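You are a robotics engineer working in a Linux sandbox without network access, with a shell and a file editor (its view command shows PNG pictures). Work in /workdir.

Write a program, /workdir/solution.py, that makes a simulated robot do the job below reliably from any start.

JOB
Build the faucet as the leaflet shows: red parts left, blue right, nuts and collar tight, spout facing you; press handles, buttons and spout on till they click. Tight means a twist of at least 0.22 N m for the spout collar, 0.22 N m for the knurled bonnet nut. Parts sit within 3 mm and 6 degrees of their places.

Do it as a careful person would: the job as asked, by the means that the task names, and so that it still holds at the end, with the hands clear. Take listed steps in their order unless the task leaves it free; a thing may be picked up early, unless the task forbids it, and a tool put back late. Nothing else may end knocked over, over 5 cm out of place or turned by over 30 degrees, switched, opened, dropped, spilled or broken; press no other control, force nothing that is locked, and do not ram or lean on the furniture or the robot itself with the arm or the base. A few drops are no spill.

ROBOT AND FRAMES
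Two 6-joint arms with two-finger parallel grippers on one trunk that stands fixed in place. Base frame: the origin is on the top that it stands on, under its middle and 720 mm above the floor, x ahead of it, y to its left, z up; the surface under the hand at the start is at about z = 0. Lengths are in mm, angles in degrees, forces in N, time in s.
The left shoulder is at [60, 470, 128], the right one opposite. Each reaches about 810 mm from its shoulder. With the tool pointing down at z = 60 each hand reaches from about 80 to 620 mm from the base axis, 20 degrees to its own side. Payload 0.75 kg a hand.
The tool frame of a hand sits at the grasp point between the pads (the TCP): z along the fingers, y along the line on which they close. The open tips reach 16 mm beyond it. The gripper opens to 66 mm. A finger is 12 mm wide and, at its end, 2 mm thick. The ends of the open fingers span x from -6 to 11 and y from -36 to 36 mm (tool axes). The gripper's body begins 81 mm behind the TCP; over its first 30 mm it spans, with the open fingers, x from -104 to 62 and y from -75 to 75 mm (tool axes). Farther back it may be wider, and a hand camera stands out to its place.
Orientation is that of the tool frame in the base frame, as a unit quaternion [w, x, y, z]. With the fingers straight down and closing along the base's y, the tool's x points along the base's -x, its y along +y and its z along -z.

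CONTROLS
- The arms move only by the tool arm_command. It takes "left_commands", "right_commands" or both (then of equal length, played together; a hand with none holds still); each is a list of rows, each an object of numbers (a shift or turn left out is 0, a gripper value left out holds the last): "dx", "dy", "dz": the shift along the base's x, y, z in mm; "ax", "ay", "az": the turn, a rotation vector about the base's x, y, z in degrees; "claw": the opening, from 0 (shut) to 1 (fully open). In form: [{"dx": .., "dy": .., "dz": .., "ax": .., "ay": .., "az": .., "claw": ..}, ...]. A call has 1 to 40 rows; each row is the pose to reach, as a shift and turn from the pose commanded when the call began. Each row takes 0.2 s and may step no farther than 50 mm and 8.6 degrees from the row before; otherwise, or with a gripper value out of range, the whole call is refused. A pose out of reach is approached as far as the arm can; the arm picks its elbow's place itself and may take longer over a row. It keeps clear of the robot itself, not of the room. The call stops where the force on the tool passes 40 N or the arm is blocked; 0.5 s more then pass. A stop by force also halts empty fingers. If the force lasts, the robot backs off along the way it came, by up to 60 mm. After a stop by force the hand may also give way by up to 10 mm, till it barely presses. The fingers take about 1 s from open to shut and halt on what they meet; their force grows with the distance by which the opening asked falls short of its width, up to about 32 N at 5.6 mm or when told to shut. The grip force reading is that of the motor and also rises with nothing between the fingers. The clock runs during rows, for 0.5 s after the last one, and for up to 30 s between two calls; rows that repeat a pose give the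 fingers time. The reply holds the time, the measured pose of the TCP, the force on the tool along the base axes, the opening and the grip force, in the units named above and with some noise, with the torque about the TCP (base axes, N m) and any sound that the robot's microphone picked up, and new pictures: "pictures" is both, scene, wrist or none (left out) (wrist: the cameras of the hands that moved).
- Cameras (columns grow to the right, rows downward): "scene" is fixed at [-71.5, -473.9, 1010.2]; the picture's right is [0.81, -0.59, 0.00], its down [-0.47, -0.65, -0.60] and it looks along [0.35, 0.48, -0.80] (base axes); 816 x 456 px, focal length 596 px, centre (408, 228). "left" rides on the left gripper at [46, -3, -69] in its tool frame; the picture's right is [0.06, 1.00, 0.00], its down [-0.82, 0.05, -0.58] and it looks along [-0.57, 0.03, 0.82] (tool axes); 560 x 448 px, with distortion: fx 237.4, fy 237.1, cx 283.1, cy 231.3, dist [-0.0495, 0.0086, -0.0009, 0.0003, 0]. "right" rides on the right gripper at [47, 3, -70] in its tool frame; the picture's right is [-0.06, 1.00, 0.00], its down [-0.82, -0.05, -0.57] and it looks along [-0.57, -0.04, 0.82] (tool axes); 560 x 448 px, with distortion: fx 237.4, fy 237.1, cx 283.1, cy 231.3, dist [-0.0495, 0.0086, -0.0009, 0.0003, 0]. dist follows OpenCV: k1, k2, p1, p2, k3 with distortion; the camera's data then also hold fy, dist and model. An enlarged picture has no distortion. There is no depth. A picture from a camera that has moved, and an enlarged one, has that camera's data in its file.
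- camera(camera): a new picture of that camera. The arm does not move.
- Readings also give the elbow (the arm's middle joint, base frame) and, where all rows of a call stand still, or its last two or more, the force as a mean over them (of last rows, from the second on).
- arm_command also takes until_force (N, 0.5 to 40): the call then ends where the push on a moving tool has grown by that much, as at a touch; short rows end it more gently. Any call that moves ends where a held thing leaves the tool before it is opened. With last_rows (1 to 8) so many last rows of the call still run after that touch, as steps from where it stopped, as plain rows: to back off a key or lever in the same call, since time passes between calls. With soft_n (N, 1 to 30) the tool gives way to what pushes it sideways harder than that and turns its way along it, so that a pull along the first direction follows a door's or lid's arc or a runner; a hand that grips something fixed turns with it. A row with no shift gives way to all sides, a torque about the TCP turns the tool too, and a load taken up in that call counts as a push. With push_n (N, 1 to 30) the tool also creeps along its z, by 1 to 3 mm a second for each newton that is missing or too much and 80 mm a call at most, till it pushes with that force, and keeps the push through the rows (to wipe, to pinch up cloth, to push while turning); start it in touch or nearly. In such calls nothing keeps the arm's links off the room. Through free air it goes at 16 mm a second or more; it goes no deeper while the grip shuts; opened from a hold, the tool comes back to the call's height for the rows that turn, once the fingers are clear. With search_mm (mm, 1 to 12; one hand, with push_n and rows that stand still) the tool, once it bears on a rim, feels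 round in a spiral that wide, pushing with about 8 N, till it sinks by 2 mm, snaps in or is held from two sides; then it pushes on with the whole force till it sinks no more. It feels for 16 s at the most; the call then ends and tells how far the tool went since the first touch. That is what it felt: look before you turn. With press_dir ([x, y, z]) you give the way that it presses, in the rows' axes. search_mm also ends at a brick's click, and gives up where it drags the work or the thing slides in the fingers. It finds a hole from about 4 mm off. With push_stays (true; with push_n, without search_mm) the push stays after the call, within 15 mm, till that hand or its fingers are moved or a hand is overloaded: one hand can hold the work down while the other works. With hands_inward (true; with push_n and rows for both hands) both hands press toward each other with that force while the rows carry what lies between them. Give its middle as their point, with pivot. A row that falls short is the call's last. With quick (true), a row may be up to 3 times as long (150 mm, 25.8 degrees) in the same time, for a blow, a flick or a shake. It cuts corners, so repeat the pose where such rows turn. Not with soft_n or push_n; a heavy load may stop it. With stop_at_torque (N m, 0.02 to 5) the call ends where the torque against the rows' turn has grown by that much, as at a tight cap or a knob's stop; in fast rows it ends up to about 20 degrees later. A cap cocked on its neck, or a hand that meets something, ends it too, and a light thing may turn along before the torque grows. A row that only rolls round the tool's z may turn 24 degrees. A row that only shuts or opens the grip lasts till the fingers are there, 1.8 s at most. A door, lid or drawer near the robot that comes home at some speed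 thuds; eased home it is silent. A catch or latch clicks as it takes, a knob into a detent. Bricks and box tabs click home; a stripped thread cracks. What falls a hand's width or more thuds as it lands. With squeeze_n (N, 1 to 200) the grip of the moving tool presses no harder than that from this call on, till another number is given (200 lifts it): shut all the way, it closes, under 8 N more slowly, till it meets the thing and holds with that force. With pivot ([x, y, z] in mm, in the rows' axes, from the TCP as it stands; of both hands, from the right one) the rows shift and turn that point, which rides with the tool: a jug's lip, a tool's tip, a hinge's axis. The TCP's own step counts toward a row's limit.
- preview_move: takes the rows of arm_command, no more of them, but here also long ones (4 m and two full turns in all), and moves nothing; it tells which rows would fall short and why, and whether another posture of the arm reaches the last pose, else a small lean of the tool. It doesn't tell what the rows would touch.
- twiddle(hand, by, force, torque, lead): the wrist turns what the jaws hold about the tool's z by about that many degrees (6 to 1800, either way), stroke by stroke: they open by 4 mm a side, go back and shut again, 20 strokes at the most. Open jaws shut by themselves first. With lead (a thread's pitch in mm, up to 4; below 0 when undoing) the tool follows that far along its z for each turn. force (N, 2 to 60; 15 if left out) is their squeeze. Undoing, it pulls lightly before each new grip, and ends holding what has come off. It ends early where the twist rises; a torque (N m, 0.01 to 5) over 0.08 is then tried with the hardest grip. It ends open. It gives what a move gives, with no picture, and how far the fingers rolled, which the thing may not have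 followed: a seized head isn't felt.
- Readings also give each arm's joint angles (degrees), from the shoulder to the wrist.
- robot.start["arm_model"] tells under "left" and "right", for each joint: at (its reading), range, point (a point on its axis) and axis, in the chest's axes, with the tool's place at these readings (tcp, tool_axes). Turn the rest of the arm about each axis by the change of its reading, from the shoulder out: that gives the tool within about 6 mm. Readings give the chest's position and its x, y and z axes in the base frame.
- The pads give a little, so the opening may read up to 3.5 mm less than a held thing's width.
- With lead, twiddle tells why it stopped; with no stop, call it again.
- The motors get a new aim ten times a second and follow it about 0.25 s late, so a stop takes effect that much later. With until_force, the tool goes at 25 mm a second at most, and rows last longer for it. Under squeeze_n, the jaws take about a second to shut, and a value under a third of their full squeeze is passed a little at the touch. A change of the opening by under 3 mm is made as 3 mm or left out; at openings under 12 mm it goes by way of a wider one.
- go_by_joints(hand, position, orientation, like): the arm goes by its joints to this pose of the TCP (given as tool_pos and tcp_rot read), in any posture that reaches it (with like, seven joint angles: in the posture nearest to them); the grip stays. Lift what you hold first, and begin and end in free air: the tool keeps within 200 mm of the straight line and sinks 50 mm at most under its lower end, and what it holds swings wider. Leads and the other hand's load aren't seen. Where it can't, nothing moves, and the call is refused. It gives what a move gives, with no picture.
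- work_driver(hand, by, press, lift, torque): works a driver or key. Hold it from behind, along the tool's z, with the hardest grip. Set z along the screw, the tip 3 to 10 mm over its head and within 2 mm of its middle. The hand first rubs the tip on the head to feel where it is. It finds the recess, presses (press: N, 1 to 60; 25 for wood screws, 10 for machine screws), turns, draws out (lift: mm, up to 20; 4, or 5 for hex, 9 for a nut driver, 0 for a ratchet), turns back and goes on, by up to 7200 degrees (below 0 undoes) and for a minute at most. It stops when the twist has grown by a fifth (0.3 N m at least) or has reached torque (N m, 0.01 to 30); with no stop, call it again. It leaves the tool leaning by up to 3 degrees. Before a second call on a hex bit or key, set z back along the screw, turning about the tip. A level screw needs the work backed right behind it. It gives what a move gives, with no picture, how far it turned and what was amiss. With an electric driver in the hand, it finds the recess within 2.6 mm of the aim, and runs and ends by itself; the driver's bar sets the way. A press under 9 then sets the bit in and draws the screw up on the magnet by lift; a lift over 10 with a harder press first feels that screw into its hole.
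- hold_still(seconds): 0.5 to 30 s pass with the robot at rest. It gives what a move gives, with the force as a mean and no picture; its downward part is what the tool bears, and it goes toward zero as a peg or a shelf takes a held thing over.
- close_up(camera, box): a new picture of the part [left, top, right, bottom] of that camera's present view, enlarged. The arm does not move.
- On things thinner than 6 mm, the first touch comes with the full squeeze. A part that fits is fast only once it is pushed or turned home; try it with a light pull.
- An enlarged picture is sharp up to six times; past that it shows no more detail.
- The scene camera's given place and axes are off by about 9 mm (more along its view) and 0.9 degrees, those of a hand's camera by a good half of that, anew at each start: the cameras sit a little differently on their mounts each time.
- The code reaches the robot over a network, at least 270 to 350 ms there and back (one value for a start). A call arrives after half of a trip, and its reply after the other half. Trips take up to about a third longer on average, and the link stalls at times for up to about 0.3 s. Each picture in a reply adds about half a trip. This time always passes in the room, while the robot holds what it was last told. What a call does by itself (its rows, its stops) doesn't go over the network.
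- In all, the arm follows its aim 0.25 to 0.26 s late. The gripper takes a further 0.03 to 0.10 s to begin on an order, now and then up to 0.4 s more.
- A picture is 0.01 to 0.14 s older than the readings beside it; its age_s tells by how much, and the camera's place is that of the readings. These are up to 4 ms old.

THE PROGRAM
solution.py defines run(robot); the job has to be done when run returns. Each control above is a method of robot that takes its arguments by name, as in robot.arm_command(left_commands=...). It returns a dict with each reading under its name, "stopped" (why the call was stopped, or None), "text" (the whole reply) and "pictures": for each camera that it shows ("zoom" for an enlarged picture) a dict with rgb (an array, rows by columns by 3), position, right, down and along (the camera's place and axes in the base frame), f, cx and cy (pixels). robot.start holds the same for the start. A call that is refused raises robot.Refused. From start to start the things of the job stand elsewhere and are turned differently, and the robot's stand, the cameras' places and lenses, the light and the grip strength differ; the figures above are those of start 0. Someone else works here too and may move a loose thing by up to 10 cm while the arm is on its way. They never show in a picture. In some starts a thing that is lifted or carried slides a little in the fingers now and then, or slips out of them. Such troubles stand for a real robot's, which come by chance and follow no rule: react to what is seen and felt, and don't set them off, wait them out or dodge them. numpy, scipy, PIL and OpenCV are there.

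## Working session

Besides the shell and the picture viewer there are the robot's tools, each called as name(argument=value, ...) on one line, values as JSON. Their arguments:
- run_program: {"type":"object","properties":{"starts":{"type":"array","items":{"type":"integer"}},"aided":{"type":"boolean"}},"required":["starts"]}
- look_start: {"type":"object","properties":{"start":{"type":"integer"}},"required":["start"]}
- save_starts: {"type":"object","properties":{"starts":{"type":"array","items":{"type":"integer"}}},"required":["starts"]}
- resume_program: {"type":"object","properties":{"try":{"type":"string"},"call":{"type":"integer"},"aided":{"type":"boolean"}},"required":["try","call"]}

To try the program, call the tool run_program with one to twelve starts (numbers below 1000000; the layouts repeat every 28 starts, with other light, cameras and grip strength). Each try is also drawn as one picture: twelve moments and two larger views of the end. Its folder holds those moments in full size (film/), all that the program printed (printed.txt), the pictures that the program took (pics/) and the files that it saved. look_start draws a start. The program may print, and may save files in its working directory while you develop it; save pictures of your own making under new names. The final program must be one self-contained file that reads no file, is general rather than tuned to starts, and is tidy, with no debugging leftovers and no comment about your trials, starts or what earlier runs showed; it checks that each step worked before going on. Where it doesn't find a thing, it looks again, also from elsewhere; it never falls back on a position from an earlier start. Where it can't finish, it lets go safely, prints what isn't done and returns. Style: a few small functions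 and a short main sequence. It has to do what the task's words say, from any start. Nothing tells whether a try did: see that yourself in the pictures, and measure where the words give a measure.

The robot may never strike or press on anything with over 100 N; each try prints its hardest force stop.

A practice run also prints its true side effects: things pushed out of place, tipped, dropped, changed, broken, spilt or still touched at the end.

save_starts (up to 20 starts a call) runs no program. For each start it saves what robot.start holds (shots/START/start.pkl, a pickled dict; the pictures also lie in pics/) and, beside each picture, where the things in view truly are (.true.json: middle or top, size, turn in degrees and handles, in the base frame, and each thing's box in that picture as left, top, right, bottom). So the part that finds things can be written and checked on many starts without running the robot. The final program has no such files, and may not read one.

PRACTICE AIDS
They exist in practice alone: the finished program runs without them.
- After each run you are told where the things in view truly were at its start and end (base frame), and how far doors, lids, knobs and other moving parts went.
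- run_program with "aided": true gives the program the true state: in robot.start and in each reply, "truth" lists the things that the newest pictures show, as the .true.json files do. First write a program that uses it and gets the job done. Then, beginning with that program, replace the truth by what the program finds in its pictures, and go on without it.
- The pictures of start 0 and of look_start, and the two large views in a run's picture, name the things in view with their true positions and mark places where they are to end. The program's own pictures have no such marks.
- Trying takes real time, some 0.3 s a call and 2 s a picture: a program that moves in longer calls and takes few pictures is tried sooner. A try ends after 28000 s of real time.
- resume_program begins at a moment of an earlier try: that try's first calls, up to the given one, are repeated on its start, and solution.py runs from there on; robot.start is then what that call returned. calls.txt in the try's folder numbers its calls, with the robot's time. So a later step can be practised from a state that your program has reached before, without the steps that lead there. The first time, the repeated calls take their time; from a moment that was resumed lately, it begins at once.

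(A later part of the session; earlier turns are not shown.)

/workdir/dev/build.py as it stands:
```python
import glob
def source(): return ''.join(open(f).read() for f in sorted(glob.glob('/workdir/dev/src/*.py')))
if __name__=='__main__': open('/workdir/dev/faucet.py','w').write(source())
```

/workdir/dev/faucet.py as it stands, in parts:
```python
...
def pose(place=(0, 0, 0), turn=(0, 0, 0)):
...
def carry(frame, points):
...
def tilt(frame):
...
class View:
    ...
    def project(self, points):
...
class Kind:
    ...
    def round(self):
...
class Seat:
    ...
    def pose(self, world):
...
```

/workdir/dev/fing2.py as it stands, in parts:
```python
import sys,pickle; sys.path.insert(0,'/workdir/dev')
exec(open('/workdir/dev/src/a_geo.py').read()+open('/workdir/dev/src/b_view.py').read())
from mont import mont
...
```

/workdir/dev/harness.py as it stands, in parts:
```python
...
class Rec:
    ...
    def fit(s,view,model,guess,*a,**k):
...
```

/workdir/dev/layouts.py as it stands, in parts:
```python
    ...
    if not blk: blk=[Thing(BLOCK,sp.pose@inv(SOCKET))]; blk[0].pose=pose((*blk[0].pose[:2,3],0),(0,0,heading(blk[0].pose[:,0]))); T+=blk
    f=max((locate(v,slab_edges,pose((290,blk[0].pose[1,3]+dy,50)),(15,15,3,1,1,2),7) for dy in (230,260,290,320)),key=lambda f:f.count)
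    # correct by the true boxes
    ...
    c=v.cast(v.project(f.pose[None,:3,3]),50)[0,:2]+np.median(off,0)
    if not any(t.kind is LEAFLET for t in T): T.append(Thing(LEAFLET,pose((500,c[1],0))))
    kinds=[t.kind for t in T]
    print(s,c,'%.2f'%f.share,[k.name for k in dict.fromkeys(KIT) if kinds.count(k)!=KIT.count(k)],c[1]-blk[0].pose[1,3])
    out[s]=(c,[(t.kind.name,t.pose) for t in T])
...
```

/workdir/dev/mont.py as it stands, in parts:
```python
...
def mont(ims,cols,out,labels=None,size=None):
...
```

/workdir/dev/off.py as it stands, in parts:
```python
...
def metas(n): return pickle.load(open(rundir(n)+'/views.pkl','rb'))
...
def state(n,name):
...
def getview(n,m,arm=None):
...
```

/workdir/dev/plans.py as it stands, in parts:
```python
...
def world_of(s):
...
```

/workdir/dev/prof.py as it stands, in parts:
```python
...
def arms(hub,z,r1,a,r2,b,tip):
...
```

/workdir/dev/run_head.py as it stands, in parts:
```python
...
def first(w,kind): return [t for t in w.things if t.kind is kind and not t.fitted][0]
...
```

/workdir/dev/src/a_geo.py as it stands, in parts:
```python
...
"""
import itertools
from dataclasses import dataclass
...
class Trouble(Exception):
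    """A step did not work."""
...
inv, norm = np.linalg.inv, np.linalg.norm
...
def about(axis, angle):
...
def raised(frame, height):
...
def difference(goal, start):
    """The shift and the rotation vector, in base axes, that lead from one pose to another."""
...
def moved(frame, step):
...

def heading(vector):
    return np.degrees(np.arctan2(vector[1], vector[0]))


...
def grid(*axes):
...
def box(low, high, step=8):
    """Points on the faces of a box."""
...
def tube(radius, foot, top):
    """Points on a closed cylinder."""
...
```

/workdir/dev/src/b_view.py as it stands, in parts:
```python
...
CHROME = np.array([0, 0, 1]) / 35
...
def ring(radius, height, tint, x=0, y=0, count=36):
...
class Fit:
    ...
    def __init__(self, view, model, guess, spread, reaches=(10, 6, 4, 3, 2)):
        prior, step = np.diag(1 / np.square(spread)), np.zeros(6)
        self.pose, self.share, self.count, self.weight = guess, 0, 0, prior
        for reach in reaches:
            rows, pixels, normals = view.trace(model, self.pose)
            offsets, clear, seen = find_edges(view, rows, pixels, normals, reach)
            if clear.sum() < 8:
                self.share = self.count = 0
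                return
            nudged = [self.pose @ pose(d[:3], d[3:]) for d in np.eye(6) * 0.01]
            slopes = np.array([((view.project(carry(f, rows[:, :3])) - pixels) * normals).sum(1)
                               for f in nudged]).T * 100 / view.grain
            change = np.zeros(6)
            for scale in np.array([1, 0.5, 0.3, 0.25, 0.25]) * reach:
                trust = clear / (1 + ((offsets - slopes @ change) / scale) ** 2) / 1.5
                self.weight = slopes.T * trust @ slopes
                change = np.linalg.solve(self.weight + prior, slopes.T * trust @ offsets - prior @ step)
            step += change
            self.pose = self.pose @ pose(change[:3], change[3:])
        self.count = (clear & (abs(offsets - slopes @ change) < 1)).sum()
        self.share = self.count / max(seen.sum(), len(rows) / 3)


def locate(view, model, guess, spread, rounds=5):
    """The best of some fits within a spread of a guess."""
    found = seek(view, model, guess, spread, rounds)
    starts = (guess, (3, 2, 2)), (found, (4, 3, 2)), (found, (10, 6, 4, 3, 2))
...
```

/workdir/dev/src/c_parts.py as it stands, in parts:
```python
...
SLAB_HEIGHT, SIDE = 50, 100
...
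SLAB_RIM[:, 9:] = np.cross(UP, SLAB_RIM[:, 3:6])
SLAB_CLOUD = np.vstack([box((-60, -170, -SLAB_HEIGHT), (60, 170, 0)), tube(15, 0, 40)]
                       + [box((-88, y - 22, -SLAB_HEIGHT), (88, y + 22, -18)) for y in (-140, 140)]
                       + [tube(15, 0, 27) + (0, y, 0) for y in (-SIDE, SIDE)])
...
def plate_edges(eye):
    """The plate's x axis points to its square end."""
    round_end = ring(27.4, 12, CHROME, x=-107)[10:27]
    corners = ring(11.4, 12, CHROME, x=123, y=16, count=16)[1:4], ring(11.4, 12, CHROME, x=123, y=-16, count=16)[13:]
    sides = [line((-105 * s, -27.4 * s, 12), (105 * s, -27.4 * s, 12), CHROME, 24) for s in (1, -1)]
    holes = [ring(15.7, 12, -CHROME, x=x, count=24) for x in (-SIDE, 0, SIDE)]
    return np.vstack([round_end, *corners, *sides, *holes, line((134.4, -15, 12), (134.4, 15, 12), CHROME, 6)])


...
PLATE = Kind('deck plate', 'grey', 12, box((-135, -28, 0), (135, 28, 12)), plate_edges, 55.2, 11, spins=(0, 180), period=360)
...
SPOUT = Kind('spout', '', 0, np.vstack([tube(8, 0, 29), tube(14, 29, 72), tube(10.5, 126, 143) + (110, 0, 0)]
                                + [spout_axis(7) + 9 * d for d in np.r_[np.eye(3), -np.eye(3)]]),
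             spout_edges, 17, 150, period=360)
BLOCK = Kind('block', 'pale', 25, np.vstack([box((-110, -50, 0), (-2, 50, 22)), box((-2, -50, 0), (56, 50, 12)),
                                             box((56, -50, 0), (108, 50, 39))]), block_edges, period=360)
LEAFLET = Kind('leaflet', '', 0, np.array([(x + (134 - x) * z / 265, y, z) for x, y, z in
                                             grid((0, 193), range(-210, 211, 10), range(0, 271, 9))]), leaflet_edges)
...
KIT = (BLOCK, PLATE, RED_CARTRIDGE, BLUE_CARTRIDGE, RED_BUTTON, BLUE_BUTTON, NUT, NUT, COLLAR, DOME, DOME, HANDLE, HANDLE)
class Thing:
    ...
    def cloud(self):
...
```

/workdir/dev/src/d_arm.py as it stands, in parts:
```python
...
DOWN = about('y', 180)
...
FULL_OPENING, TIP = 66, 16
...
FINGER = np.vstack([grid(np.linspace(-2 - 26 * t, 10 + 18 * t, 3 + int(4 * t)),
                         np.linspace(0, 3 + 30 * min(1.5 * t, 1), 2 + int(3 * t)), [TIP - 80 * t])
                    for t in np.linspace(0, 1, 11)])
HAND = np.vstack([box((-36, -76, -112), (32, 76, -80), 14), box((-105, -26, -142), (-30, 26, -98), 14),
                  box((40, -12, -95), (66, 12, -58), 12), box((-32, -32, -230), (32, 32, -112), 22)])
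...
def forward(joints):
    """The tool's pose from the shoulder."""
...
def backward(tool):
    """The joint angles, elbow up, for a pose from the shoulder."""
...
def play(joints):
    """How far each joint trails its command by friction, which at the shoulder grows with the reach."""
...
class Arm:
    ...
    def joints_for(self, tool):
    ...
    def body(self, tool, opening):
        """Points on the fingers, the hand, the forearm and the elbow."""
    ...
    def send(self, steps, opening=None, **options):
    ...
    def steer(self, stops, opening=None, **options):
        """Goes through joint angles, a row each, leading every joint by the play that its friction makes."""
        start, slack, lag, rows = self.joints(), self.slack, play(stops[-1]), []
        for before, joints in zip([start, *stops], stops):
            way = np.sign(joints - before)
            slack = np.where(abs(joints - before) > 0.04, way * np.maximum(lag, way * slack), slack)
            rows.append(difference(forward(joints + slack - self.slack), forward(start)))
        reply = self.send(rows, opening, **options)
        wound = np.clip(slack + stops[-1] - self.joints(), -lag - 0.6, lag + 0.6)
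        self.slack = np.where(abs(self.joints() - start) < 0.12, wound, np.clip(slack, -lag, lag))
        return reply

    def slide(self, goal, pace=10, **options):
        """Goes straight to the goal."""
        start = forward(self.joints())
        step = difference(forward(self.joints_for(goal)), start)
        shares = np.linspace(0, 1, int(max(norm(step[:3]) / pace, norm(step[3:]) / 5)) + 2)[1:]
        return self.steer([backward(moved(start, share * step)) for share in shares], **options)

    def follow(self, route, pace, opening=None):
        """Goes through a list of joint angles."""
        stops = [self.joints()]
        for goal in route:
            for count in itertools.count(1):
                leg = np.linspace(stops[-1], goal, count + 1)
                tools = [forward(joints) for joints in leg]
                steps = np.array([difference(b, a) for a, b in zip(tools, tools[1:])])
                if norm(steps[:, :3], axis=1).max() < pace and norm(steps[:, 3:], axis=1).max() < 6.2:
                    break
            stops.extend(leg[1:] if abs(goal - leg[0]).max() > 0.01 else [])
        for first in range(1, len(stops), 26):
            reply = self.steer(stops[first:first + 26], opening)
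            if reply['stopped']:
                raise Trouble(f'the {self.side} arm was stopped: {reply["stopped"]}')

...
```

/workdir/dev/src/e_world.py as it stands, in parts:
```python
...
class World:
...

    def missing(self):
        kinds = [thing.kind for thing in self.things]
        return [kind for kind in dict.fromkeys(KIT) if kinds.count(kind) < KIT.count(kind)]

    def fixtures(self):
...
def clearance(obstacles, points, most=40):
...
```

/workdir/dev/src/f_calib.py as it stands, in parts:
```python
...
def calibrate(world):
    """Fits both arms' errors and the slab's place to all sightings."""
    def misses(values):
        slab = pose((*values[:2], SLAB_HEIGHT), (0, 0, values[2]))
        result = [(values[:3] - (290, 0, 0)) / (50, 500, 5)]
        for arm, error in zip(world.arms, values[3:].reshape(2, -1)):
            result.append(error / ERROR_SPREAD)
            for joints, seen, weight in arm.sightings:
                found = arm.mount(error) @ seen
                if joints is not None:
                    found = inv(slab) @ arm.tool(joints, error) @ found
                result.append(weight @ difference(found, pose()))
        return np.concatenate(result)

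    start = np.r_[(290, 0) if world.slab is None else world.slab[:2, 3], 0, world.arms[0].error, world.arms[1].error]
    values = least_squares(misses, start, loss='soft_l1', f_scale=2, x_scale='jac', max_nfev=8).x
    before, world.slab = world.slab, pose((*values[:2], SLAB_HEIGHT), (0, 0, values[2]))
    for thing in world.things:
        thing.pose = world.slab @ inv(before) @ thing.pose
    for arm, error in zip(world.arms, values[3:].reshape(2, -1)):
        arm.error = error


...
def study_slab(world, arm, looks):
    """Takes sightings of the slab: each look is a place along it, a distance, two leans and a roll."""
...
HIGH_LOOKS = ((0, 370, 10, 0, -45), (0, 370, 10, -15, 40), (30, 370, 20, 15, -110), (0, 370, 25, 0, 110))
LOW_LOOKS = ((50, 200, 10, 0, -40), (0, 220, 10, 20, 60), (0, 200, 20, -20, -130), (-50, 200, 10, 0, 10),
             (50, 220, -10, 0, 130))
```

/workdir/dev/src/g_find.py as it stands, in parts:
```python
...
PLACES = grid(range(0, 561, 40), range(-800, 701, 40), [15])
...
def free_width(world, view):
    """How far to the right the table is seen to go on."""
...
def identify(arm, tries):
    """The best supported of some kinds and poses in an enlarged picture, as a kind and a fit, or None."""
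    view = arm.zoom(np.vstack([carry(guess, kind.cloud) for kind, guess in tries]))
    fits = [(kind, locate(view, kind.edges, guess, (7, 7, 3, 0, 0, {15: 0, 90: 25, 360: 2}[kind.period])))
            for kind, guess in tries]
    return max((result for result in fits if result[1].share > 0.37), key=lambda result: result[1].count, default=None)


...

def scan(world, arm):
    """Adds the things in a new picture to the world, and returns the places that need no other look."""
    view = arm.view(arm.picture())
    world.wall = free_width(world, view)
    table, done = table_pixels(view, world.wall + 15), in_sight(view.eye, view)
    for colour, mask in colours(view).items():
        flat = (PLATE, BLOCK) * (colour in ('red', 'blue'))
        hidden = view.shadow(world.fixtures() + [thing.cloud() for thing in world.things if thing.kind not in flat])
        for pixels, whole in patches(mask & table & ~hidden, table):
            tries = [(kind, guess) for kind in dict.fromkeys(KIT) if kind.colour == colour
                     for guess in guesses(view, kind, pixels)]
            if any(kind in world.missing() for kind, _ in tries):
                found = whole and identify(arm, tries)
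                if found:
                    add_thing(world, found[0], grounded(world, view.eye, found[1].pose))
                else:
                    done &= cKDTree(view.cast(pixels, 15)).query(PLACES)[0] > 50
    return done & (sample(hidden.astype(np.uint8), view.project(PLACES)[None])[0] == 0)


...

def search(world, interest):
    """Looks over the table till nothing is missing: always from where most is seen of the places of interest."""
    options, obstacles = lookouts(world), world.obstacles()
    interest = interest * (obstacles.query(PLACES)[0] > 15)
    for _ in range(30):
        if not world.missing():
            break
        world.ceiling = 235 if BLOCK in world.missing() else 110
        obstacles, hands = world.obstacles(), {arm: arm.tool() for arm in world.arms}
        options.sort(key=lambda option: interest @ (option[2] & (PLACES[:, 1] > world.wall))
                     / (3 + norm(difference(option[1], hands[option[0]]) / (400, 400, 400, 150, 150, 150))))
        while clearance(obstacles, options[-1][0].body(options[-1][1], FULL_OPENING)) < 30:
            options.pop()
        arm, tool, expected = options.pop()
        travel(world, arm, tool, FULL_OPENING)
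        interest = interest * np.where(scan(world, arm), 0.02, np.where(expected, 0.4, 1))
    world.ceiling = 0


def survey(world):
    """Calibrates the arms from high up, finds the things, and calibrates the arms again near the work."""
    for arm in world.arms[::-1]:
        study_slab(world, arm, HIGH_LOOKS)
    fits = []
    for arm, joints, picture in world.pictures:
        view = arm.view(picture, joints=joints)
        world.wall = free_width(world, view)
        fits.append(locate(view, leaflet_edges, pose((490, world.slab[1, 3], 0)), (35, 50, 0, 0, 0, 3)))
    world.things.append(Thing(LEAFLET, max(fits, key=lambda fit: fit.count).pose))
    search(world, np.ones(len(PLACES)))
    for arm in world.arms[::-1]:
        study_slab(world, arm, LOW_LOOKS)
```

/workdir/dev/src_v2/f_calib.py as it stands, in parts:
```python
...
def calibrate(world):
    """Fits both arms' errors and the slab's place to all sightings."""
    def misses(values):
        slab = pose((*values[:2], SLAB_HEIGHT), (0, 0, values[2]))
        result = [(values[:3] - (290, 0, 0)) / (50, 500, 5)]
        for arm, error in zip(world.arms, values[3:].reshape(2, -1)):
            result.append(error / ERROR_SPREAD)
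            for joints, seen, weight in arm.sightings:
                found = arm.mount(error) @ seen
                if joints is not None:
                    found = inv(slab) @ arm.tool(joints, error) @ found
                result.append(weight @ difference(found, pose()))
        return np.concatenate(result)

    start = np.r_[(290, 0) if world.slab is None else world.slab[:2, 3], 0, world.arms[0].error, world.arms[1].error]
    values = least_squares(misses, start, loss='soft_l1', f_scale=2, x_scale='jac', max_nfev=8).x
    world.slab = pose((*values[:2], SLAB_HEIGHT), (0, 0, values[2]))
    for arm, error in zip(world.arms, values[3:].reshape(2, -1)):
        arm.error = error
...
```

View /workdir/out/a.jpg

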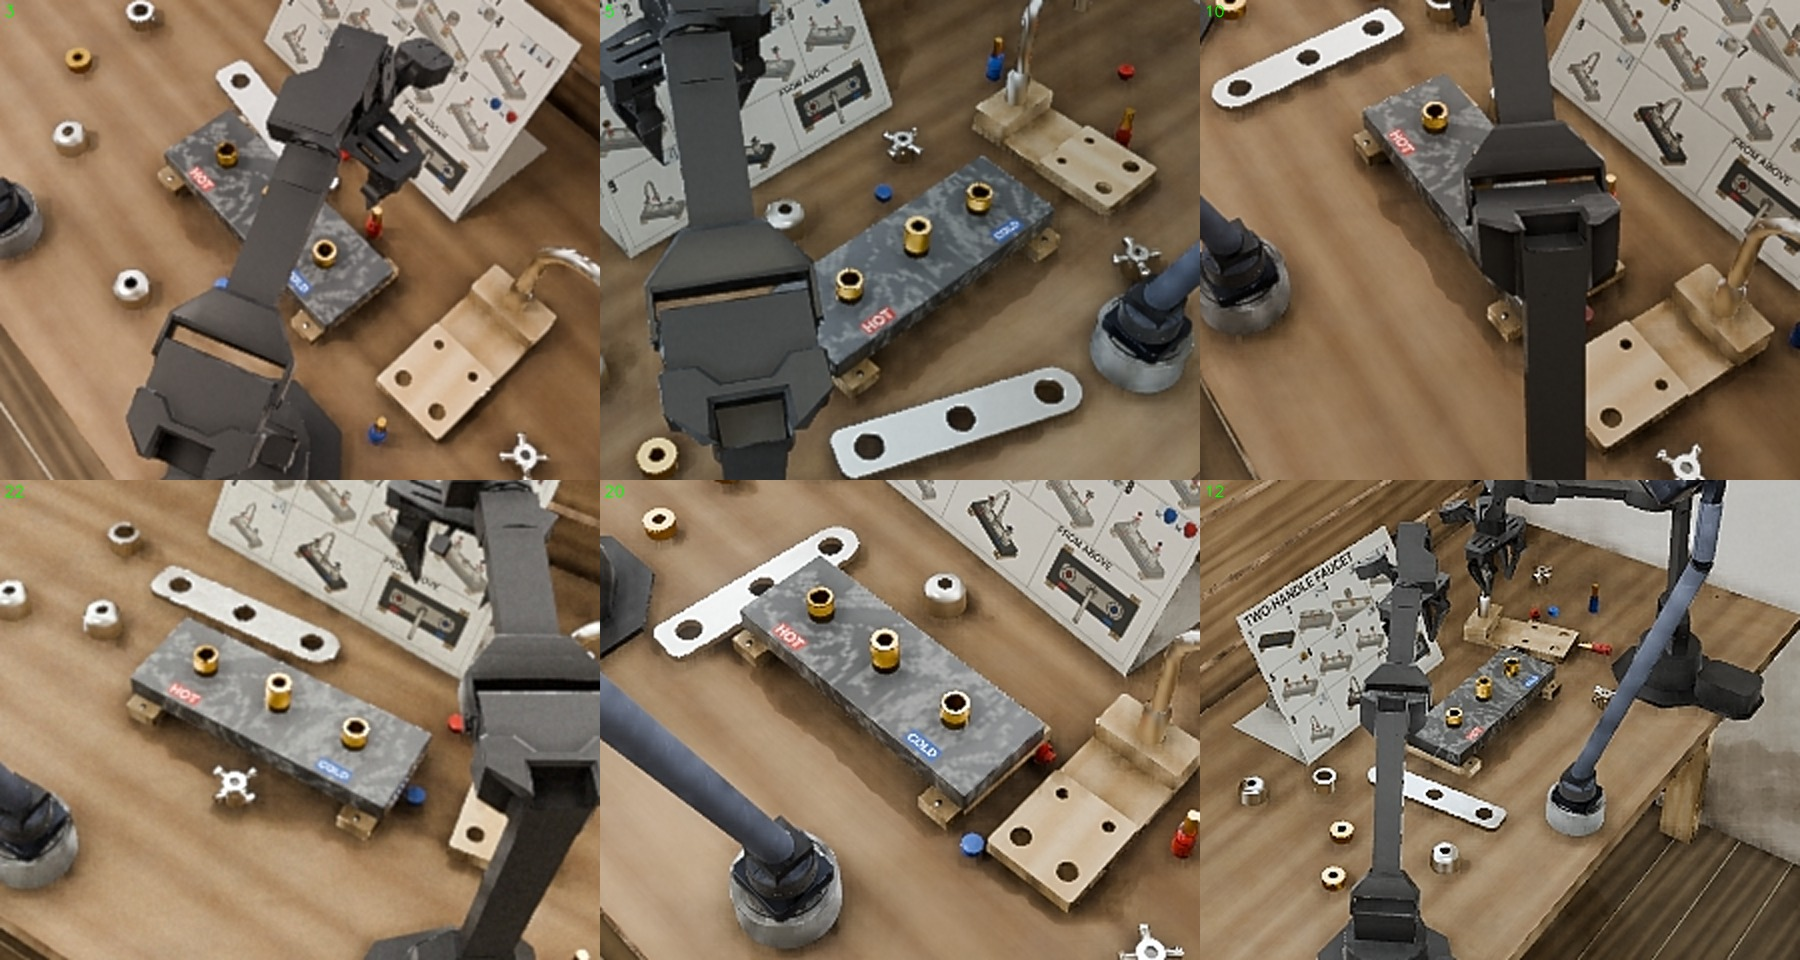

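View /workdir/out/s.jpg

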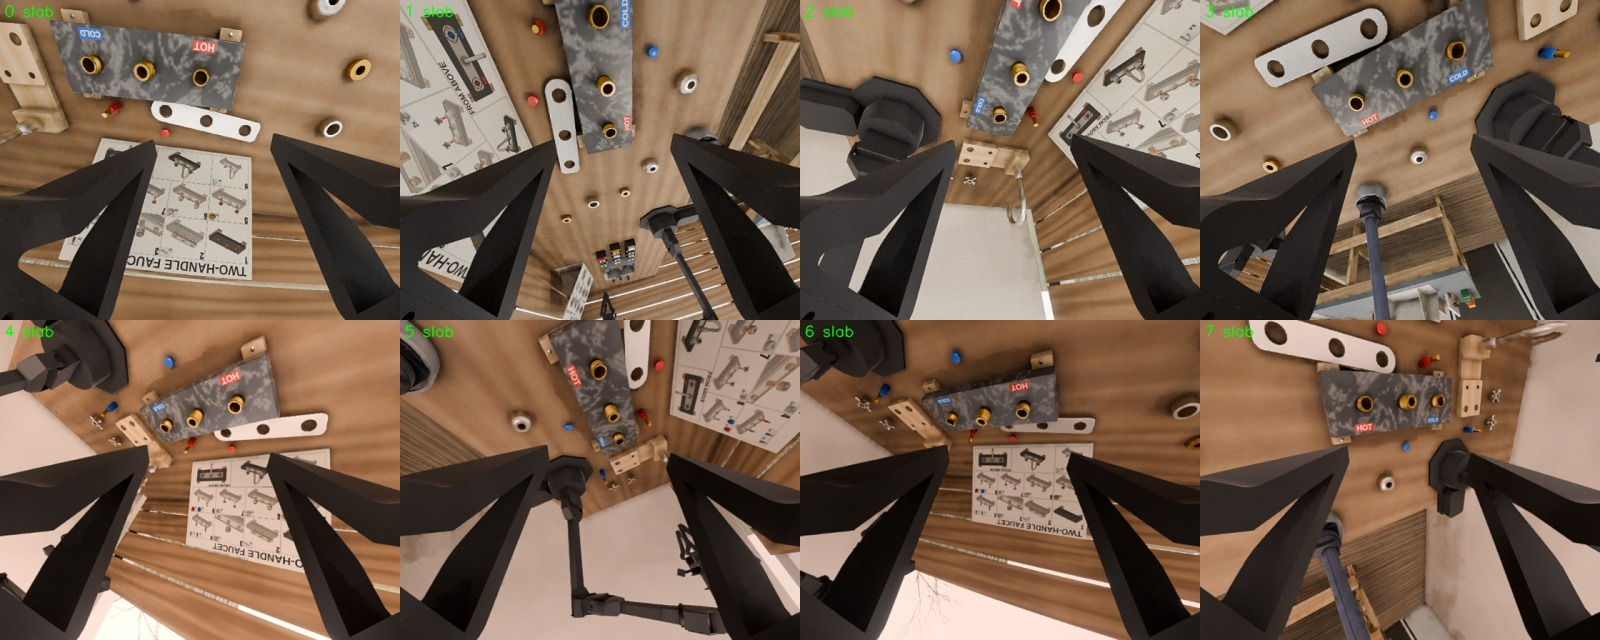

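```bash
cd /workdir; python3 - <<'E'
s=open('dev/layouts.py').read()
s=s.replace("pose((290,blk[0].pose[1,3]+dy,50)),(15,15,3,1,1,2),7) for dy in (230,260,290,320))","pose((x,blk[0].pose[1,3]+dy,50)),(15,15,3,1,1,2),7) for dy in (245,275,305) for x in (185,235,285,335))")
s=s.replace("    if not any(t.kind is LEAFLET","    raw=c.copy(); c=np.round((c-(285,110))/50)*50+(285,110)\n    if not any(t.kind is LEAFLET")
s=s.replace("print(s,c,","print(s,c,raw-c,")
open('dev/layouts.py','w').write(s)
E
dev/py dev/layouts.py; grep -h "deck plate" -A0 runs/026_start3/dbg.txt | head -3 | cut -c1-300
```

```text
0 [285.  60.] [0.55 3.86] 0.85 [] 296.0
1 [ 285. -140.] [-0.87  3.59] 0.35 [] 251.0
2 [235.  10.] [0.66 1.85] 0.63 [] 251.0
3 [ 285. -240.] [1.85 5.83] 0.45 [] 300.0
4 [ 285. -240.] [0.39 2.04] 0.77 [] 289.0
5 [235. 110.] [3.77 0.41] 0.68 [] 291.0
6 [285.  60.] [ 2.54 -2.26] 0.69 [] 278.0
7 [285.  60.] [-0.19  1.96] 0.82 [] 270.0
8 [285. -40.] [0.02 4.33] 0.68 [] 271.0
9 [285.  60.] [-0.29  0.09] 0.68 [] 285.0
10 [285. -40.] [-0.07 -3.63] 0.39 [] 268.0
11 [ 235. -190.] [0.94 3.72] 0.65 [] 272.0
12 [ 285. -140.] [-0.19  0.66] 0.72 [] 271.0
13 [ 285. -240.] [ 2.6  -2.56] 0.67 ['handle'] 270.0
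14 [285. -40.] [2.9  1.33] 0.82 [] 299.0
15 [285. -40.] [ 6.06 -1.81] 0.75 [] 271.0
16 [285. -90.] [-2.54  0.17] 0.67 [] 273.0
17 [ 285. -190.] [-0.25  2.16] 0.55 [] 255.0
18 [ 285. -240.] [ 0.2  -4.67] 0.84 ['handle'] 305.0
19 [285. -40.] [0.15 0.84] 0.37 [] 287.0
20 [235. 110.] [-1.85  0.74] 0.79 [] 252.76777663821466
21 [285. -40.] [ 1.52 -2.56] 0.55 [] 270.0
22 [ 285. -140.] [ 1.7  -1.19] 0.54 [] 279.0
23 [285.  60.] [-2.35  2.85] 0.77 [] 271.0
24 [285. -90.] [ 2.44 -0.71] 0.86 [] 258.0
25 [ 285. -190.] [-0.61  0.4 ] 0.81 [] 244.0
26 [285. -40.] [2.01 4.74] 0.42 [] 312.0
27 [ 285. -240.] [-0.74 -0.52] 0.76 ['red button'] 256.0
[25 80s]   IDENT v 11 grey 1881 [400.15 -65.65] -> ('deck plate', array([ 388.86, -115.62,    0.  ])) late:0.86 late:0.89 late:0.75 late:0.77 2.3s
--
[258 649s] SCORE leaflet 2,z0,a-0; red button 2,z-0; deck plate 3,z0,a180; dome 4,z0; collar 3,z0; nut 3,z0; nut 3,z0; red cartridge 3,z0; dome 3,z0; blue button 3,z0; block 2,z0,a-1; spout 3,z-0,a-1; blue cartridge 1,z0; handle 1,z0,a4; handle 1,z0,a-2 MISSING [] wall -975 slab [ 284.94 -240.7 ] vi
```

```bash
cd /workdir; cat > /tmp/t.py <<'E'
from off import *
w=state('28:2','surveyed'); M=metas('28:2')
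ims=[]
for m in M[-10:]:
    arm=w.arms[m['side']=='right']; v=getview('28:2',m,arm); im=cv2.resize(v.rgb.astype(np.uint8),None,fx=2,fy=2)
    for y in(-140,140):
        for z,c in((-50,(0,255,0)),(-30,(255,0,0))):
            P=carry(w.slab,[(-80,y-20,z),(80,y-20,z),(80,y+20,z),(-80,y+20,z)])
            u=v.project(P)*2+0.5
            if abs(u).max()<3000: cv2.polylines(im,[np.round(u).astype(np.int32)],True,c,1,cv2.LINE_AA)
    ims.append(im[:560])
mont([ims[i] for i in (0,1,2,4,5,6,7,9)],2,'out/s.jpg',None,(1000,500))
E
dev/py /tmp/t.py
```

```text
(no output)
```

View /workdir/out/s.jpg

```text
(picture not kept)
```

```bash
cd /workdir; cp -r dev/src dev/src_v3; python3 - <<'E'
import re
def sub(f,a,b,n=1):
    p='dev/src/'+f; s=open(p).read(); assert a in s,(f,a); open(p,'w').write(s.replace(a,b,n))
# geometry
sub('a_geo.py','''def heading(vector):''','''def strides(goal, start, shift, turn):
    """How many steps of at most a shift and a turn lie between two poses."""
    step = difference(goal, start)
    return int(max(norm(step[:3]) / shift, norm(step[3:]) / turn)) + 1


def heading(vector):''')
sub('c_parts.py','''np.vstack([box((-60, -170, -SLAB_HEIGHT), (60, 170, 0)), tube(15, 0, 40)]
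                       + [box((-88, y - 22, -SLAB_HEIGHT), (88, y + 22, -18)) for y in (-140, 140)]''','''np.vstack([box((-60, -170, -30), (60, 170, 0), 5), tube(15, 0, 40)]
                       + [box((-80, y - 20, -SLAB_HEIGHT), (80, y + 20, -29), 5) for y in (-140, 140)]''')
sub('c_parts.py','''    round_end = ring(27.4, 12, CHROME, x=-107)[10:27]
    corners = ring(11.4, 12, CHROME, x=123, y=16, count=16)[1:4], ring(11.4, 12, CHROME, x=123, y=-16, count=16)[13:]''','''    round_end = ring(27.4, 12, CHROME, x=-107, count=72)[20:53]
    corners = ring(11.4, 12, CHROME, x=123, y=16, count=40)[1:10], ring(11.4, 12, CHROME, x=123, y=-16, count=40)[31:]''')
# arm
sub('d_arm.py','''        start, slack, lag, rows = self.joints(), self.slack, play(stops[-1]), []
        for before, joints in zip([start, *stops], stops):
            way = np.sign(joints - before)
            slack = np.where(abs(joints - before) > 0.04, way * np.maximum(lag, way * slack), slack)
            rows.append(difference(forward(joints + slack - self.slack), forward(start)))
        reply = self.send(rows, opening, **options)
''','''        start, slack, lag = self.joints(), self.slack, play(stops[-1])
        aims = [start]
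        for before, joints in zip([start, *stops], stops):
            way = np.sign(joints - before)
            slack = np.where(abs(joints - before) > 0.04, way * np.maximum(lag, way * slack), slack)
            aim = joints + slack - self.slack
            aims.extend(np.linspace(aims[-1], aim, strides(forward(aim), forward(aims[-1]), 47, 8.2) + 1)[1:])
        reply = self.send([difference(forward(aim), forward(start)) for aim in aims[1:]], opening, **options)
''')
sub('d_arm.py','''        start = forward(self.joints())
        step = difference(forward(self.joints_for(goal)), start)
        shares = np.linspace(0, 1, int(max(norm(step[:3]) / pace, norm(step[3:]) / 5)) + 2)[1:]
        return self.steer([backward(moved(start, share * step)) for share in shares], **options)
''','''        start, end = forward(self.joints()), forward(self.joints_for(goal))
        shares = np.linspace(0, 1, strides(end, start, pace, 5) + 1)[1:]
        return self.steer([backward(moved(start, share * difference(end, start))) for share in shares], **options)
''')
sub('d_arm.py','''                steps = np.array([difference(b, a) for a, b in zip(tools, tools[1:])])
                if norm(steps[:, :3], axis=1).max() < pace and norm(steps[:, 3:], axis=1).max() < 6.2:
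''','''                if all(strides(b, a, pace, 6.2) == 1 for a, b in zip(tools, tools[1:])):
''')
sub('f_calib.py','''    before, world.slab = world.slab, pose((*values[:2], SLAB_HEIGHT), (0, 0, values[2]))
    for thing in world.things:
        thing.pose = world.slab @ inv(before) @ thing.pose
''','''    world.slab = pose((*values[:2], SLAB_HEIGHT), (0, 0, values[2]))
''')
sub('e_world.py','''    def missing(self):
        kinds = [thing.kind for thing in self.things]
        return [kind for kind in dict.fromkeys(KIT) if kinds.count(kind) < KIT.count(kind)]
''','''    def missing(self, wanted=KIT):
        kinds = [thing.kind for thing in self.things]
        return [kind for kind in dict.fromkeys(wanted) if kinds.count(kind) < KIT.count(kind)]
''')
sub('g_find.py',"key=lambda result: result[1].count, default=None)","key=lambda result: result[1].score, default=None)")
sub('b_view.py','''        self.share = self.count / max(seen.sum(), len(rows) / 3)
''','''        self.share = self.count / max(seen.sum(), len(rows) / 3)

    @property
    def score(self):
        return self.count * self.share
''')
sub('g_find.py','def scan(world, arm):','def scan(world, arm, wanted):')
sub('g_find.py','if any(kind in world.missing() for kind, _ in tries):','if any(kind in world.missing(wanted) for kind, _ in tries):')
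sub('g_find.py','def search(world, interest):\n    """Looks over the table till nothing is missing: always from where most is seen of the places of interest."""','''def search(world, wanted, near=None, looks=16):
    """Looks over the table till nothing wanted is missing, always from where most new places are seen."""''')
sub('g_find.py','''    interest = interest * (obstacles.query(PLACES)[0] > 15)
    for _ in range(30):
        if not world.missing():''','''    interest = 1.0 * (obstacles.query(PLACES)[0] > 15)
    if near is not None:
        interest *= 0.03 + np.exp(-(norm(PLACES[:, :2] - near[:2], axis=1) / 130) ** 2)
    for _ in range(looks):
        if not world.missing(wanted):''')
sub('g_find.py','np.where(scan(world, arm), 0.02','np.where(scan(world, arm, wanted), 0.02')
p='dev/src/g_find.py'; s=open(p).read(); s=s[:s.index('def survey')]+'''def survey(world):
    """Calibrates the arms from high up and finds the tall things, then does so from near by and finds all."""
    for looks, wanted in ((HIGH_LOOKS, [BLOCK]), (LOW_LOOKS, KIT)):
        for arm in world.arms[::-1]:
            study_slab(world, arm, looks)
        fits = []
        for arm, joints, picture in world.pictures:
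            view = arm.view(picture, joints=joints)
            world.wall = free_width(world, view)
            fits.append(locate(view, leaflet_edges, pose((490, world.slab[1, 3], 0)), (35, 50, 0, 0, 0, 3)))
        world.things = [Thing(LEAFLET, max(fits, key=lambda fit: fit.count).pose)]
        search(world, wanted, world.slab[:3, 3] - (0, 280, 0) if looks is HIGH_LOOKS else None)
'''
open(p,'w').write(s)
E
cat > dev/src/h_handle.py <<'E'


# ---------------------------------------------------------------- planning grips

@dataclass(eq=False)
class Grip:
    """The poses of tool and pads in a thing's frame, and how far the hand backs off to be clear of the thing."""
    tool: np.ndarray
    pads: np.ndarray
    depth: float
    width: float
    opening: float
    cost: float


@dataclass
class Move:
    cost: float
    arm: Arm = None
    grip: Grip = None
    source: np.ndarray = None
    goal: np.ndarray = None


def backed(tool, distance):
    return tool @ pose((0, 0, -distance))


def grip_on(kind, spin=0, lean=0, place=None, width=None, spare=25, cost=0):
    pads, width = pose(place or (0, 0, kind.grip), (0, 0, spin)), width or kind.width
    tool = pads @ about('y', lean) @ DOWN @ pose((-kind.offset, 0, -8))
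    depth = 45 if kind is SPOUT and lean else max(kind.height - pads[2, 3], 0) + 12
    return Grip(tool, pads, depth, width, min(width + spare, FULL_OPENING), cost + abs(lean / 6) ** 1.5)


def spout_grips():
    """Grips from the side on the spout's riser that keep the hand off its bend."""
    bend = cKDTree(SPOUT.cloud)
    for lean, spin, height in grid((-30, -40, -52, -64), range(60, 301, 15), [112]):
        grip = grip_on(SPOUT, spin, lean, (0, 0, height), cost=-0.8 * abs(lean / 6) ** 1.5)
        finger = FINGER + (0, grip.opening / 2, 0)
        if all(clearance(bend, carry(backed(grip.tool, back), np.vstack([finger, finger * (1, -1, 1), HAND]))) > 9
               for back in (0, 20, 45)):
            yield grip


@functools.cache
def grips(kind):
    """The ways to hold a thing, the best first. The plate can also be taken by the web beside its middle hole."""
    if kind is SPOUT:
        return [grip_on(kind), *spout_grips()]
    found = [grip_on(kind, spin, lean) for lean in (0, 12, -12, 24, -24, -36) for spin in kind.spins]
    if kind is PLATE:
        found += [grip_on(kind, spin, lean, (0, y, 11), 11.7, 16, 3) for spin, lean, y in grid((0, 180), (0, -12), (21.5, -21.5))]
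    return sorted(found, key=lambda grip: grip.cost)


def awkwardness(arm, obstacles, tool, opening):
    """A cost for a pose of the hand: high near obstacles, with the arm stretched and with the wrist twisted."""
    points, joints = arm.body(tool, opening), arm.joints_for(tool)
    gaps = np.minimum(obstacles.query(points, distance_upper_bound=45)[0], points[:, 2] + 6)
    gaps[2 * len(FINGER):] -= 9
    return (3 * np.exp(-gaps / 2) + 0.01 * np.exp(-gaps / 12)).sum() \
        + (30 / joints[2]) ** 2 + abs(joints[3]) / 100 + (joints[5] / 200) ** 2


class Site:
    """A place where a thing is taken up or put down, with the height that it needs over that."""

    def __init__(self, obstacles, kind, frame, lift):
        self.obstacles, self.kind, self.frame, self.lift = obstacles, kind, frame, lift

    @functools.cache
    def handiest(self, arm, grip):
        """The least cost of a grip among the turns that the thing allows, and its frame turned so."""
        best = np.inf, self.frame
        for angle in range(0, 360, self.kind.period):
            turned = self.frame @ about('z', angle)
            tool = turned @ grip.tool
            tools = tool, backed(tool, grip.depth + 25), raised(tool, self.lift)
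            if abs(tool[2, 1]) < 0.12 and tool[2, 2] < -0.3 and all(map(arm.reaches, tools)):
                cost = sum(awkwardness(arm, self.obstacles, tool, grip.opening) for tool in tools[:2])
                best = min(best, (cost, turned), key=lambda option: option[0])
        return best


def best_move(world, source, goal, most=np.inf):
    best = Move(most)
    for grip, arm in itertools.product(grips(source.kind), world.arms):
        if grip.cost < best.cost and grip.cost + source.handiest(arm, grip)[0] < best.cost:
            (first, start), (second, end) = source.handiest(arm, grip), goal.handiest(arm, grip)
            best = min(best, Move(grip.cost + first + second, arm, grip, start, end), key=lambda move: move.cost)
    return best


def free_spots(obstacles, kind, count=6):
    """Different places on the table between the arms, those with most room round them first."""
    spots, chosen = [], []
    for x, y, angle in grid(range(120, 460, 20), range(-260, 261, 20), [0] if kind.round else range(0, kind.period, 30)):
        frame = pose((x, y, 0), (0, 0, angle))
        room = clearance(obstacles, carry(frame, kind.cloud[::3]), 45)
        if room > 15:
            spots.append((room - np.hypot(x - 60, 470 + abs(y)) / 5, frame))
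    for _, frame in sorted(spots, key=lambda spot: -spot[0]):
        if len(chosen) < count and all(norm(difference(frame, other)) > 50 for other in chosen):
            chosen.append(frame)
    return chosen


def plan(world, thing, place, lift):
    """The next move of a thing, and whether that is to its place or to a spot where it can be gripped better."""
    obstacles, kind = world.obstacles([thing]), thing.kind
    source, goal = Site(obstacles, kind, thing.pose, 45), Site(obstacles, kind, place, lift)
    best = direct = best_move(world, source, goal)
    for frame in free_spots(obstacles, kind) if direct.cost > 10 and kind is not SPOUT else ():
        spot = Site(obstacles, kind, frame, 30)
        later = 6 + best_move(world, spot, goal, best.cost).cost
        move = best_move(world, source, spot, best.cost - later)
        if move.arm:
            best, move.cost = move, move.cost + later
    if best.arm is None:
        raise Trouble(f'there is no way to move the {kind.name}')
    return best, best is direct
E
sed -i 's/^import itertools$/import functools\nimport itertools/' dev/src/a_geo.py
sed -i 's/lambda/lambda/' dev/plans.py; dev/py dev/plans.py $(seq 0 13) > /tmp/p1 2>&1 & cd /workdir; sleep 3; dev/py dev/plans.py $(seq 14 27) > /tmp/p2 2>&1; wait; cat /tmp/p1 /tmp/p2
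```

```text
0 y60 pla:L8 col:L1 car:R9>L1 car:R1 nut:L2 nut:L5/12 dom:L2 dom:L5/12 han:L1 han:R1 but:R9>L1 but:R1 spo:R6/40 8s
1 y-140 pla:L488>L481/36 col:R5/12 car:R1 car:R0 nut:L6/12 nut:L9>R2 dom:L5/12 dom:R2 han:R1 han:R0 but:R1 but:R1 spo:R2 9s
2 y10 pla:L8 col:L1 car:L1 car:R0 nut:L2 nut:L6/12 dom:L2 dom:R7/12 han:R9>L1 han:R0 but:R9>L2 but:R1 spo:FAIL 6s
3 y-240 pla:R19>R8 col:L8>R1 car:R0 car:R0 nut:L9>R2 nut:L9>R2 dom:R2 dom:R2 han:R0 han:R0 but:R1 but:R1 spo:R2 11s
4 y-240 pla:R14 col:R10/24 car:R0 car:R1 nut:L9>R2 nut:L9>R2 dom:L9>R2 dom:R2 han:R0 han:R1 but:R1 but:R1 spo:R2 12s
5 y110 pla:L8 col:L1 car:R7>L1 car:R2 nut:L2 nut:L2 dom:L2 dom:L2 han:L4/12 han:R6/12 but:R9>L2 but:L1 spo:L12/64 8s
6 y60 pla:L8 col:L3 car:L9/24 car:R1 nut:L2 nut:L5/12 dom:L2 dom:L5/12 han:R8>L1 han:R1 but:R9>L1 but:R1 spo:FAIL 6s
7 y60 pla:L8 col:L1 car:R7>L0 car:R1 nut:L2 nut:L6/12 dom:L2 dom:L5/12 han:R8>L1 han:R1 but:R22/12>L1 but:R4 spo:FAIL 11s
8 y-40 pla:L10 col:L4/12 car:R5/12 car:R3 nut:L2 nut:L9>R2 dom:L2 dom:L10>R2 han:L6/12 han:R1 but:R6/12 but:R1 spo:FAIL 11s
9 y60 pla:L20>L9 col:L1 car:R7>L0 car:R1 nut:L2 nut:L6/12 dom:L2 dom:L5/12 han:R7>L1 han:R2 but:R8>L1 but:R5/12 spo:FAIL 12s
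10 y-40 pla:L10 col:L4/12 car:R4/12 car:R4/12 nut:L3 nut:L9>R2 dom:L2 dom:R3 han:R5/12 han:R0 but:R12/24 but:R1 spo:FAIL 8s
11 y-190 pla:R11 col:L8>R1 car:R1 car:R0 nut:L6/12 nut:R7/12 dom:L6/12 dom:R6/12 han:R0 han:R0 but:R1 but:R4/12 spo:R2 8s
12 y-140 pla:L16>R8 col:L8>R1 car:R1 car:R0 nut:L6/12 nut:L9>R2 dom:L5/12 dom:L9>R2 han:R1 han:R1 but:R2 but:R1 spo:R2 12s
13 y-240 pla:R9 col:L8>R1 car:R0 car:R0 nut:L9>R2 nut:L9>R2 dom:L9>R2 dom:R2 han:R2 but:R1 but:R1 spo:R2 11s
14 y-40 pla:L10 col:L4/12 car:R4/12 car:R0 nut:L2 nut:L9>R2 dom:L2 dom:L9>R2 han:R6/12 han:R0 but:L2 but:R5/12 spo:FAIL 8s
15 y-40 pla:L12 col:L4/12 car:R4/12 car:R0 nut:L2 nut:L9>R2 dom:L2 dom:L9>R2 han:R5/12 han:R4/12 but:R5/12 but:R1 spo:FAIL 11s
16 y-90 pla:L19>R11/12 col:L10/24 car:R1 car:R1 nut:L2 nut:L9>R2 dom:L2 dom:R2 han:R1 han:R2 but:R2 but:R1 spo:R2 10s
17 y-190 pla:L16>R8 col:L8>R1 car:R1 car:R0 nut:L9>R2 nut:L10>R2 dom:L9>R2 dom:R2 han:R4/12 han:R0 but:R1 but:R2 spo:R2 11s
18 y-240 pla:R9 col:L9>R1 car:R1 car:R0 nut:L9>R2 nut:L9>R2 dom:L9>R2 dom:R2 han:R1 but:R1 but:R1 spo:R2 9s
19 y-40 pla:L12 col:L4/12 car:R4/12 car:R1 nut:L2 nut:L9>R2 dom:L2 dom:R7/12 han:L4/12 han:R1 but:R5/12 but:R1 spo:FAIL 9s
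20 y110 pla:L35 col:L1 car:R12/12>L1 car:R1 nut:L2 nut:L2 dom:L2 dom:L2 han:R10>L1 han:R1 but:R21/12>L1 but:R4 spo:L9/52 13s
21 y-40 pla:L9 col:L4/12 car:L1 car:R2 nut:L2 nut:L10>R2 dom:L2 dom:R2 han:R5/12 han:R0 but:R5/12 but:R6/12 spo:FAIL 6s
22 y-140 pla:R13/12 col:L8>R1 car:R1 car:R0 nut:L6/12 nut:L9>R2 dom:L5/12 dom:L9>R2 han:R1 han:R0 but:R2 but:R13/24 spo:R2 15s
23 y60 pla:L9 col:L1 car:L5/12 car:R2 nut:L2 nut:L5/12 dom:L2 dom:L5/12 han:R8>L1 han:R1 but:L2 but:R7/12 spo:FAIL 4s
24 y-90 pla:L16>R8 col:L10/24 car:R1 car:R0 nut:L2 nut:L9>R2 dom:L2 dom:R2 han:R1 han:R0 but:R6/12 but:R1 spo:R2 8s
25 y-190 pla:L19>R8 col:L11/12>R1 car:R1 car:R1 nut:L9>R2 nut:L9>R2 dom:R6/12 dom:R2 han:R1 han:R0 but:R1 but:R1 spo:R2 13s
26 y-40 pla:L10 col:L4/12 car:R4/12 car:R1 nut:L2 nut:L9>R2 dom:L2 dom:L9>R2 han:L4/12 han:R0 but:R6/12 but:R2 spo:FAIL 12s
27 y-240 pla:L17>R12/12 col:R11/24 car:R1 car:R0 nut:L9>R2 nut:L9>R2 dom:R2 dom:R2 han:R0 han:R0 but:R5/12 spo:R2 14s
```

```bash
cd /workdir; cat > /tmp/t.py <<'E'
from plans import *
print([(round(180-tilt(g.tool)),round(heading(g.pads[:,0]))) for g in grips(SPOUT)])
for s in (8,6):
    w=world_of(s); t=[t for t in w.things if t.kind is SPOUT][0]; seat=SEATS[-1].pose(w); arm=w.arms[1]
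    print(s,t.pose[:3,3],heading(t.pose[:,0]))
    for g in grips(SPOUT)[:14]:
        print(round(180-tilt(g.tool)),round(heading(g.pads[:,0])),*[arm.joints_for(T).round() for T in (t.pose@g.tool,backed(t.pose@g.tool,g.depth+25),seat@g.tool,raised(seat@g.tool,57))])
E
dev/py /tmp/t.py
```

```text
[(0, 0), (30, 60), (30, -60), (40, 60), (40, 75), (40, 90), (40, -90), (40, -75), (40, -60), (52, 60), (52, 75), (52, 90), (52, 105), (52, -105), (52, -90), (52, -75), (52, -60), (64, 60), (64, 75), (64, 90), (64, 105), (64, -105), (64, -90), (64, -75), (64, -60)]
8 [ 358.08 -309.03   10.  ] -88.0
0 0 [ 28.  -3. 105.  -0.  78. 116.] [ 28.  -4.  86.  -0.  98. 116.] [  63.   27.   54.    0.   99. -117.] [  63.   33.   32.    0.  115. -117.]
30 60 [ 45.  -7. 122. -34.  60.  89.] [ 52. -12. 116. -31.  73.  88.] [  62.   58.   11.    2.  141. -177.] [  62.   53.   11.    2.  146. -177.]
30 -60 [ 29.  19.  89.  -1. 103. 177.] [ 29.  24.  69.  -1. 117. 177.] [ 51.  17.  82.  29.  72. -76.] [ 51.  16.  72.  28.  82. -70.]
40 60 [ 51.  -6. 126. -46.  61. 103.] [ 60. -12. 120. -42.  74. 101.] [  62.   60.   11.    2.  148. -177.] [  62.   56.   11.    3.  153. -176.]
40 75 [ 48. -12. 132. -48.  49.  90.] [ 58. -20. 128. -42.  64.  87.] [ 65.  60.  11. -12. 148. 162.] [ 65.  55.  11. -14. 152. 160.]
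40 90 [ 43. -17. 137. -45.  37.  72.] [ 52. -29. 135. -38.  52.  68.] [ 68.  60.  11. -24. 144. 143.] [ 68.  55.  11. -27. 149. 139.]
40 -90 [  21.   24.   85.   13.  109. -161.] [  19.   30.   63.   13.  124. -159.] [ 53.   5. 102.  33.  45. -55.] [ 53.   3.  93.  29.  54. -48.]
40 -75 [  25.   25.   82.    6.  112. -172.] [  24.   33.   59.    6.  128. -171.] [ 50.  10.  96.  39.  56. -73.] [ 50.   8.  87.  36.  65. -65.]
40 -60 [ 29.  25.  82.  -2. 113. 177.] [ 30.  33.  58.  -2. 128. 177.] [ 47.  15.  88.  41.  69. -85.] [ 47.  14.  79.  39.  77. -78.]
52 60 [ 57.  -3. 130. -60.  65. 118.] [ 68.  -8. 125. -53.  78. 115.] [  62.   63.   11.    4.  157. -176.] [  62.   59.   11.    4.  162. -175.]
52 75 [ 55. -11. 138. -67.  52. 111.] [ 68. -19. 136. -58.  67. 107.] [ 66.  63.  11. -18. 156. 157.] [ 66.  59.  11. -22. 160. 153.]
52 90 [ 49. -18. 144. -73.  37. 103.] [ 62. -31. 144. -59.  53.  93.] [ 69.  63.  11. -35. 151. 135.] [ 69.  58.  11. -41. 155. 129.]
52 105 [ 38. -23. 148. -76.  17.  89.] [ 47. -41. 150. -48.  32.  63.] [ 73.  63.  11. -46. 144. 119.] [ 73.  58.  11. -51. 147. 112.]
52 -105 [  15.   28.   84.   24.  114. -151.] [  12.   36.   62.   26.  129. -147.] [ 56.  -1. 115.  45.  21. -55.] [ 56.  -4. 108.  31.  30. -39.]
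6 [ 403.08 -216.03   10.  ] -88.0
0 0 [ 36.  13.  84.  -0.  83. 124.] [ 36.  14.  62.  -0. 103. 124.] [  67.   52.   11.    0.  117. -113.] [  67.   47.   11.    0.  121. -113.]
30 60 [ 50.  11. 100. -32.  66.  91.] [ 55.   6.  94. -31.  77.  89.] [  66.   60.   11.    4.  138. -171.] [  66.   56.   11.    5.  143. -171.]
30 -60 [  36.   37.   58.    2.  115. -176.] [  35.   56.   11.    3.  143. -175.] [ 58.  35.  52.  27.  79. -64.] [ 58.  39.  34.  26.  91. -58.]
40 60 [ 54.  11. 104. -44.  66. 101.] [ 61.   7.  99. -41.  77.  99.] [  66.   62.   11.    7.  146. -170.] [  66.   58.   11.    7.  150. -169.]
40 75 [ 53.   6. 112. -46.  54.  91.] [ 60.  -1. 109. -42.  65.  89.] [ 68.  62.  11.  -7. 146. 169.] [ 68.  58.  11.  -8. 150. 168.]
40 90 [ 50.   1. 118. -46.  42.  77.] [ 56.  -9. 117. -41.  53.  74.] [ 71.  62.  11. -20. 143. 149.] [ 71.  58.  11. -22. 147. 146.]
40 -90 [  29.   41.   55.   19.  119. -149.] [  27.   59.   11.   27.  144. -138.] [ 61.  21.  79.  26.  47. -42.] [ 61.  20.  70.  22.  56. -36.]
40 -75 [  32.   44.   49.   12.  125. -162.] [  31.   59.   11.   17.  147. -155.] [ 57.  25.  72.  34.  58. -60.] [ 57.  25.  62.  31.  67. -53.]
40 -60 [  35.   46.   46.    3.  128. -176.] [  35.   60.   11.    4.  149. -174.] [ 55.  32.  62.  38.  72. -72.] [ 55.  32.  50.  36.  81. -65.]
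52 60 [ 59.  13. 107. -57.  69. 113.] [ 67.  10. 103. -53.  80. 111.] [  65.   65.   11.   10.  155. -167.] [  65.   61.   11.   12.  159. -165.]
52 75 [ 57.   7. 117. -64.  56. 109.] [ 66.   0. 116. -58.  66. 106.] [ 69.  65.  11. -12. 155. 166.] [ 69.  61.  11. -14. 159. 163.]
52 90 [ 54.   1. 125. -71.  41. 103.] [ 63.  -9. 127. -62.  51.  97.] [ 72.  65.  11. -30. 151. 142.] [ 72.  61.  11. -34. 154. 137.]
52 105 [ 48.  -4. 131. -77.  24.  96.] [ 55. -18. 135. -61.  33.  82.] [ 75.  65.  11. -42. 144. 124.] [ 75.  61.  11. -47. 147. 119.]
52 -105 [  23.   44.   56.   33.  121. -137.] [  20.   63.   11.   46.  143. -118.] [ 64.  15.  95.  25.  21. -31.] [ 64.  12.  87.  17.  30. -22.]
```

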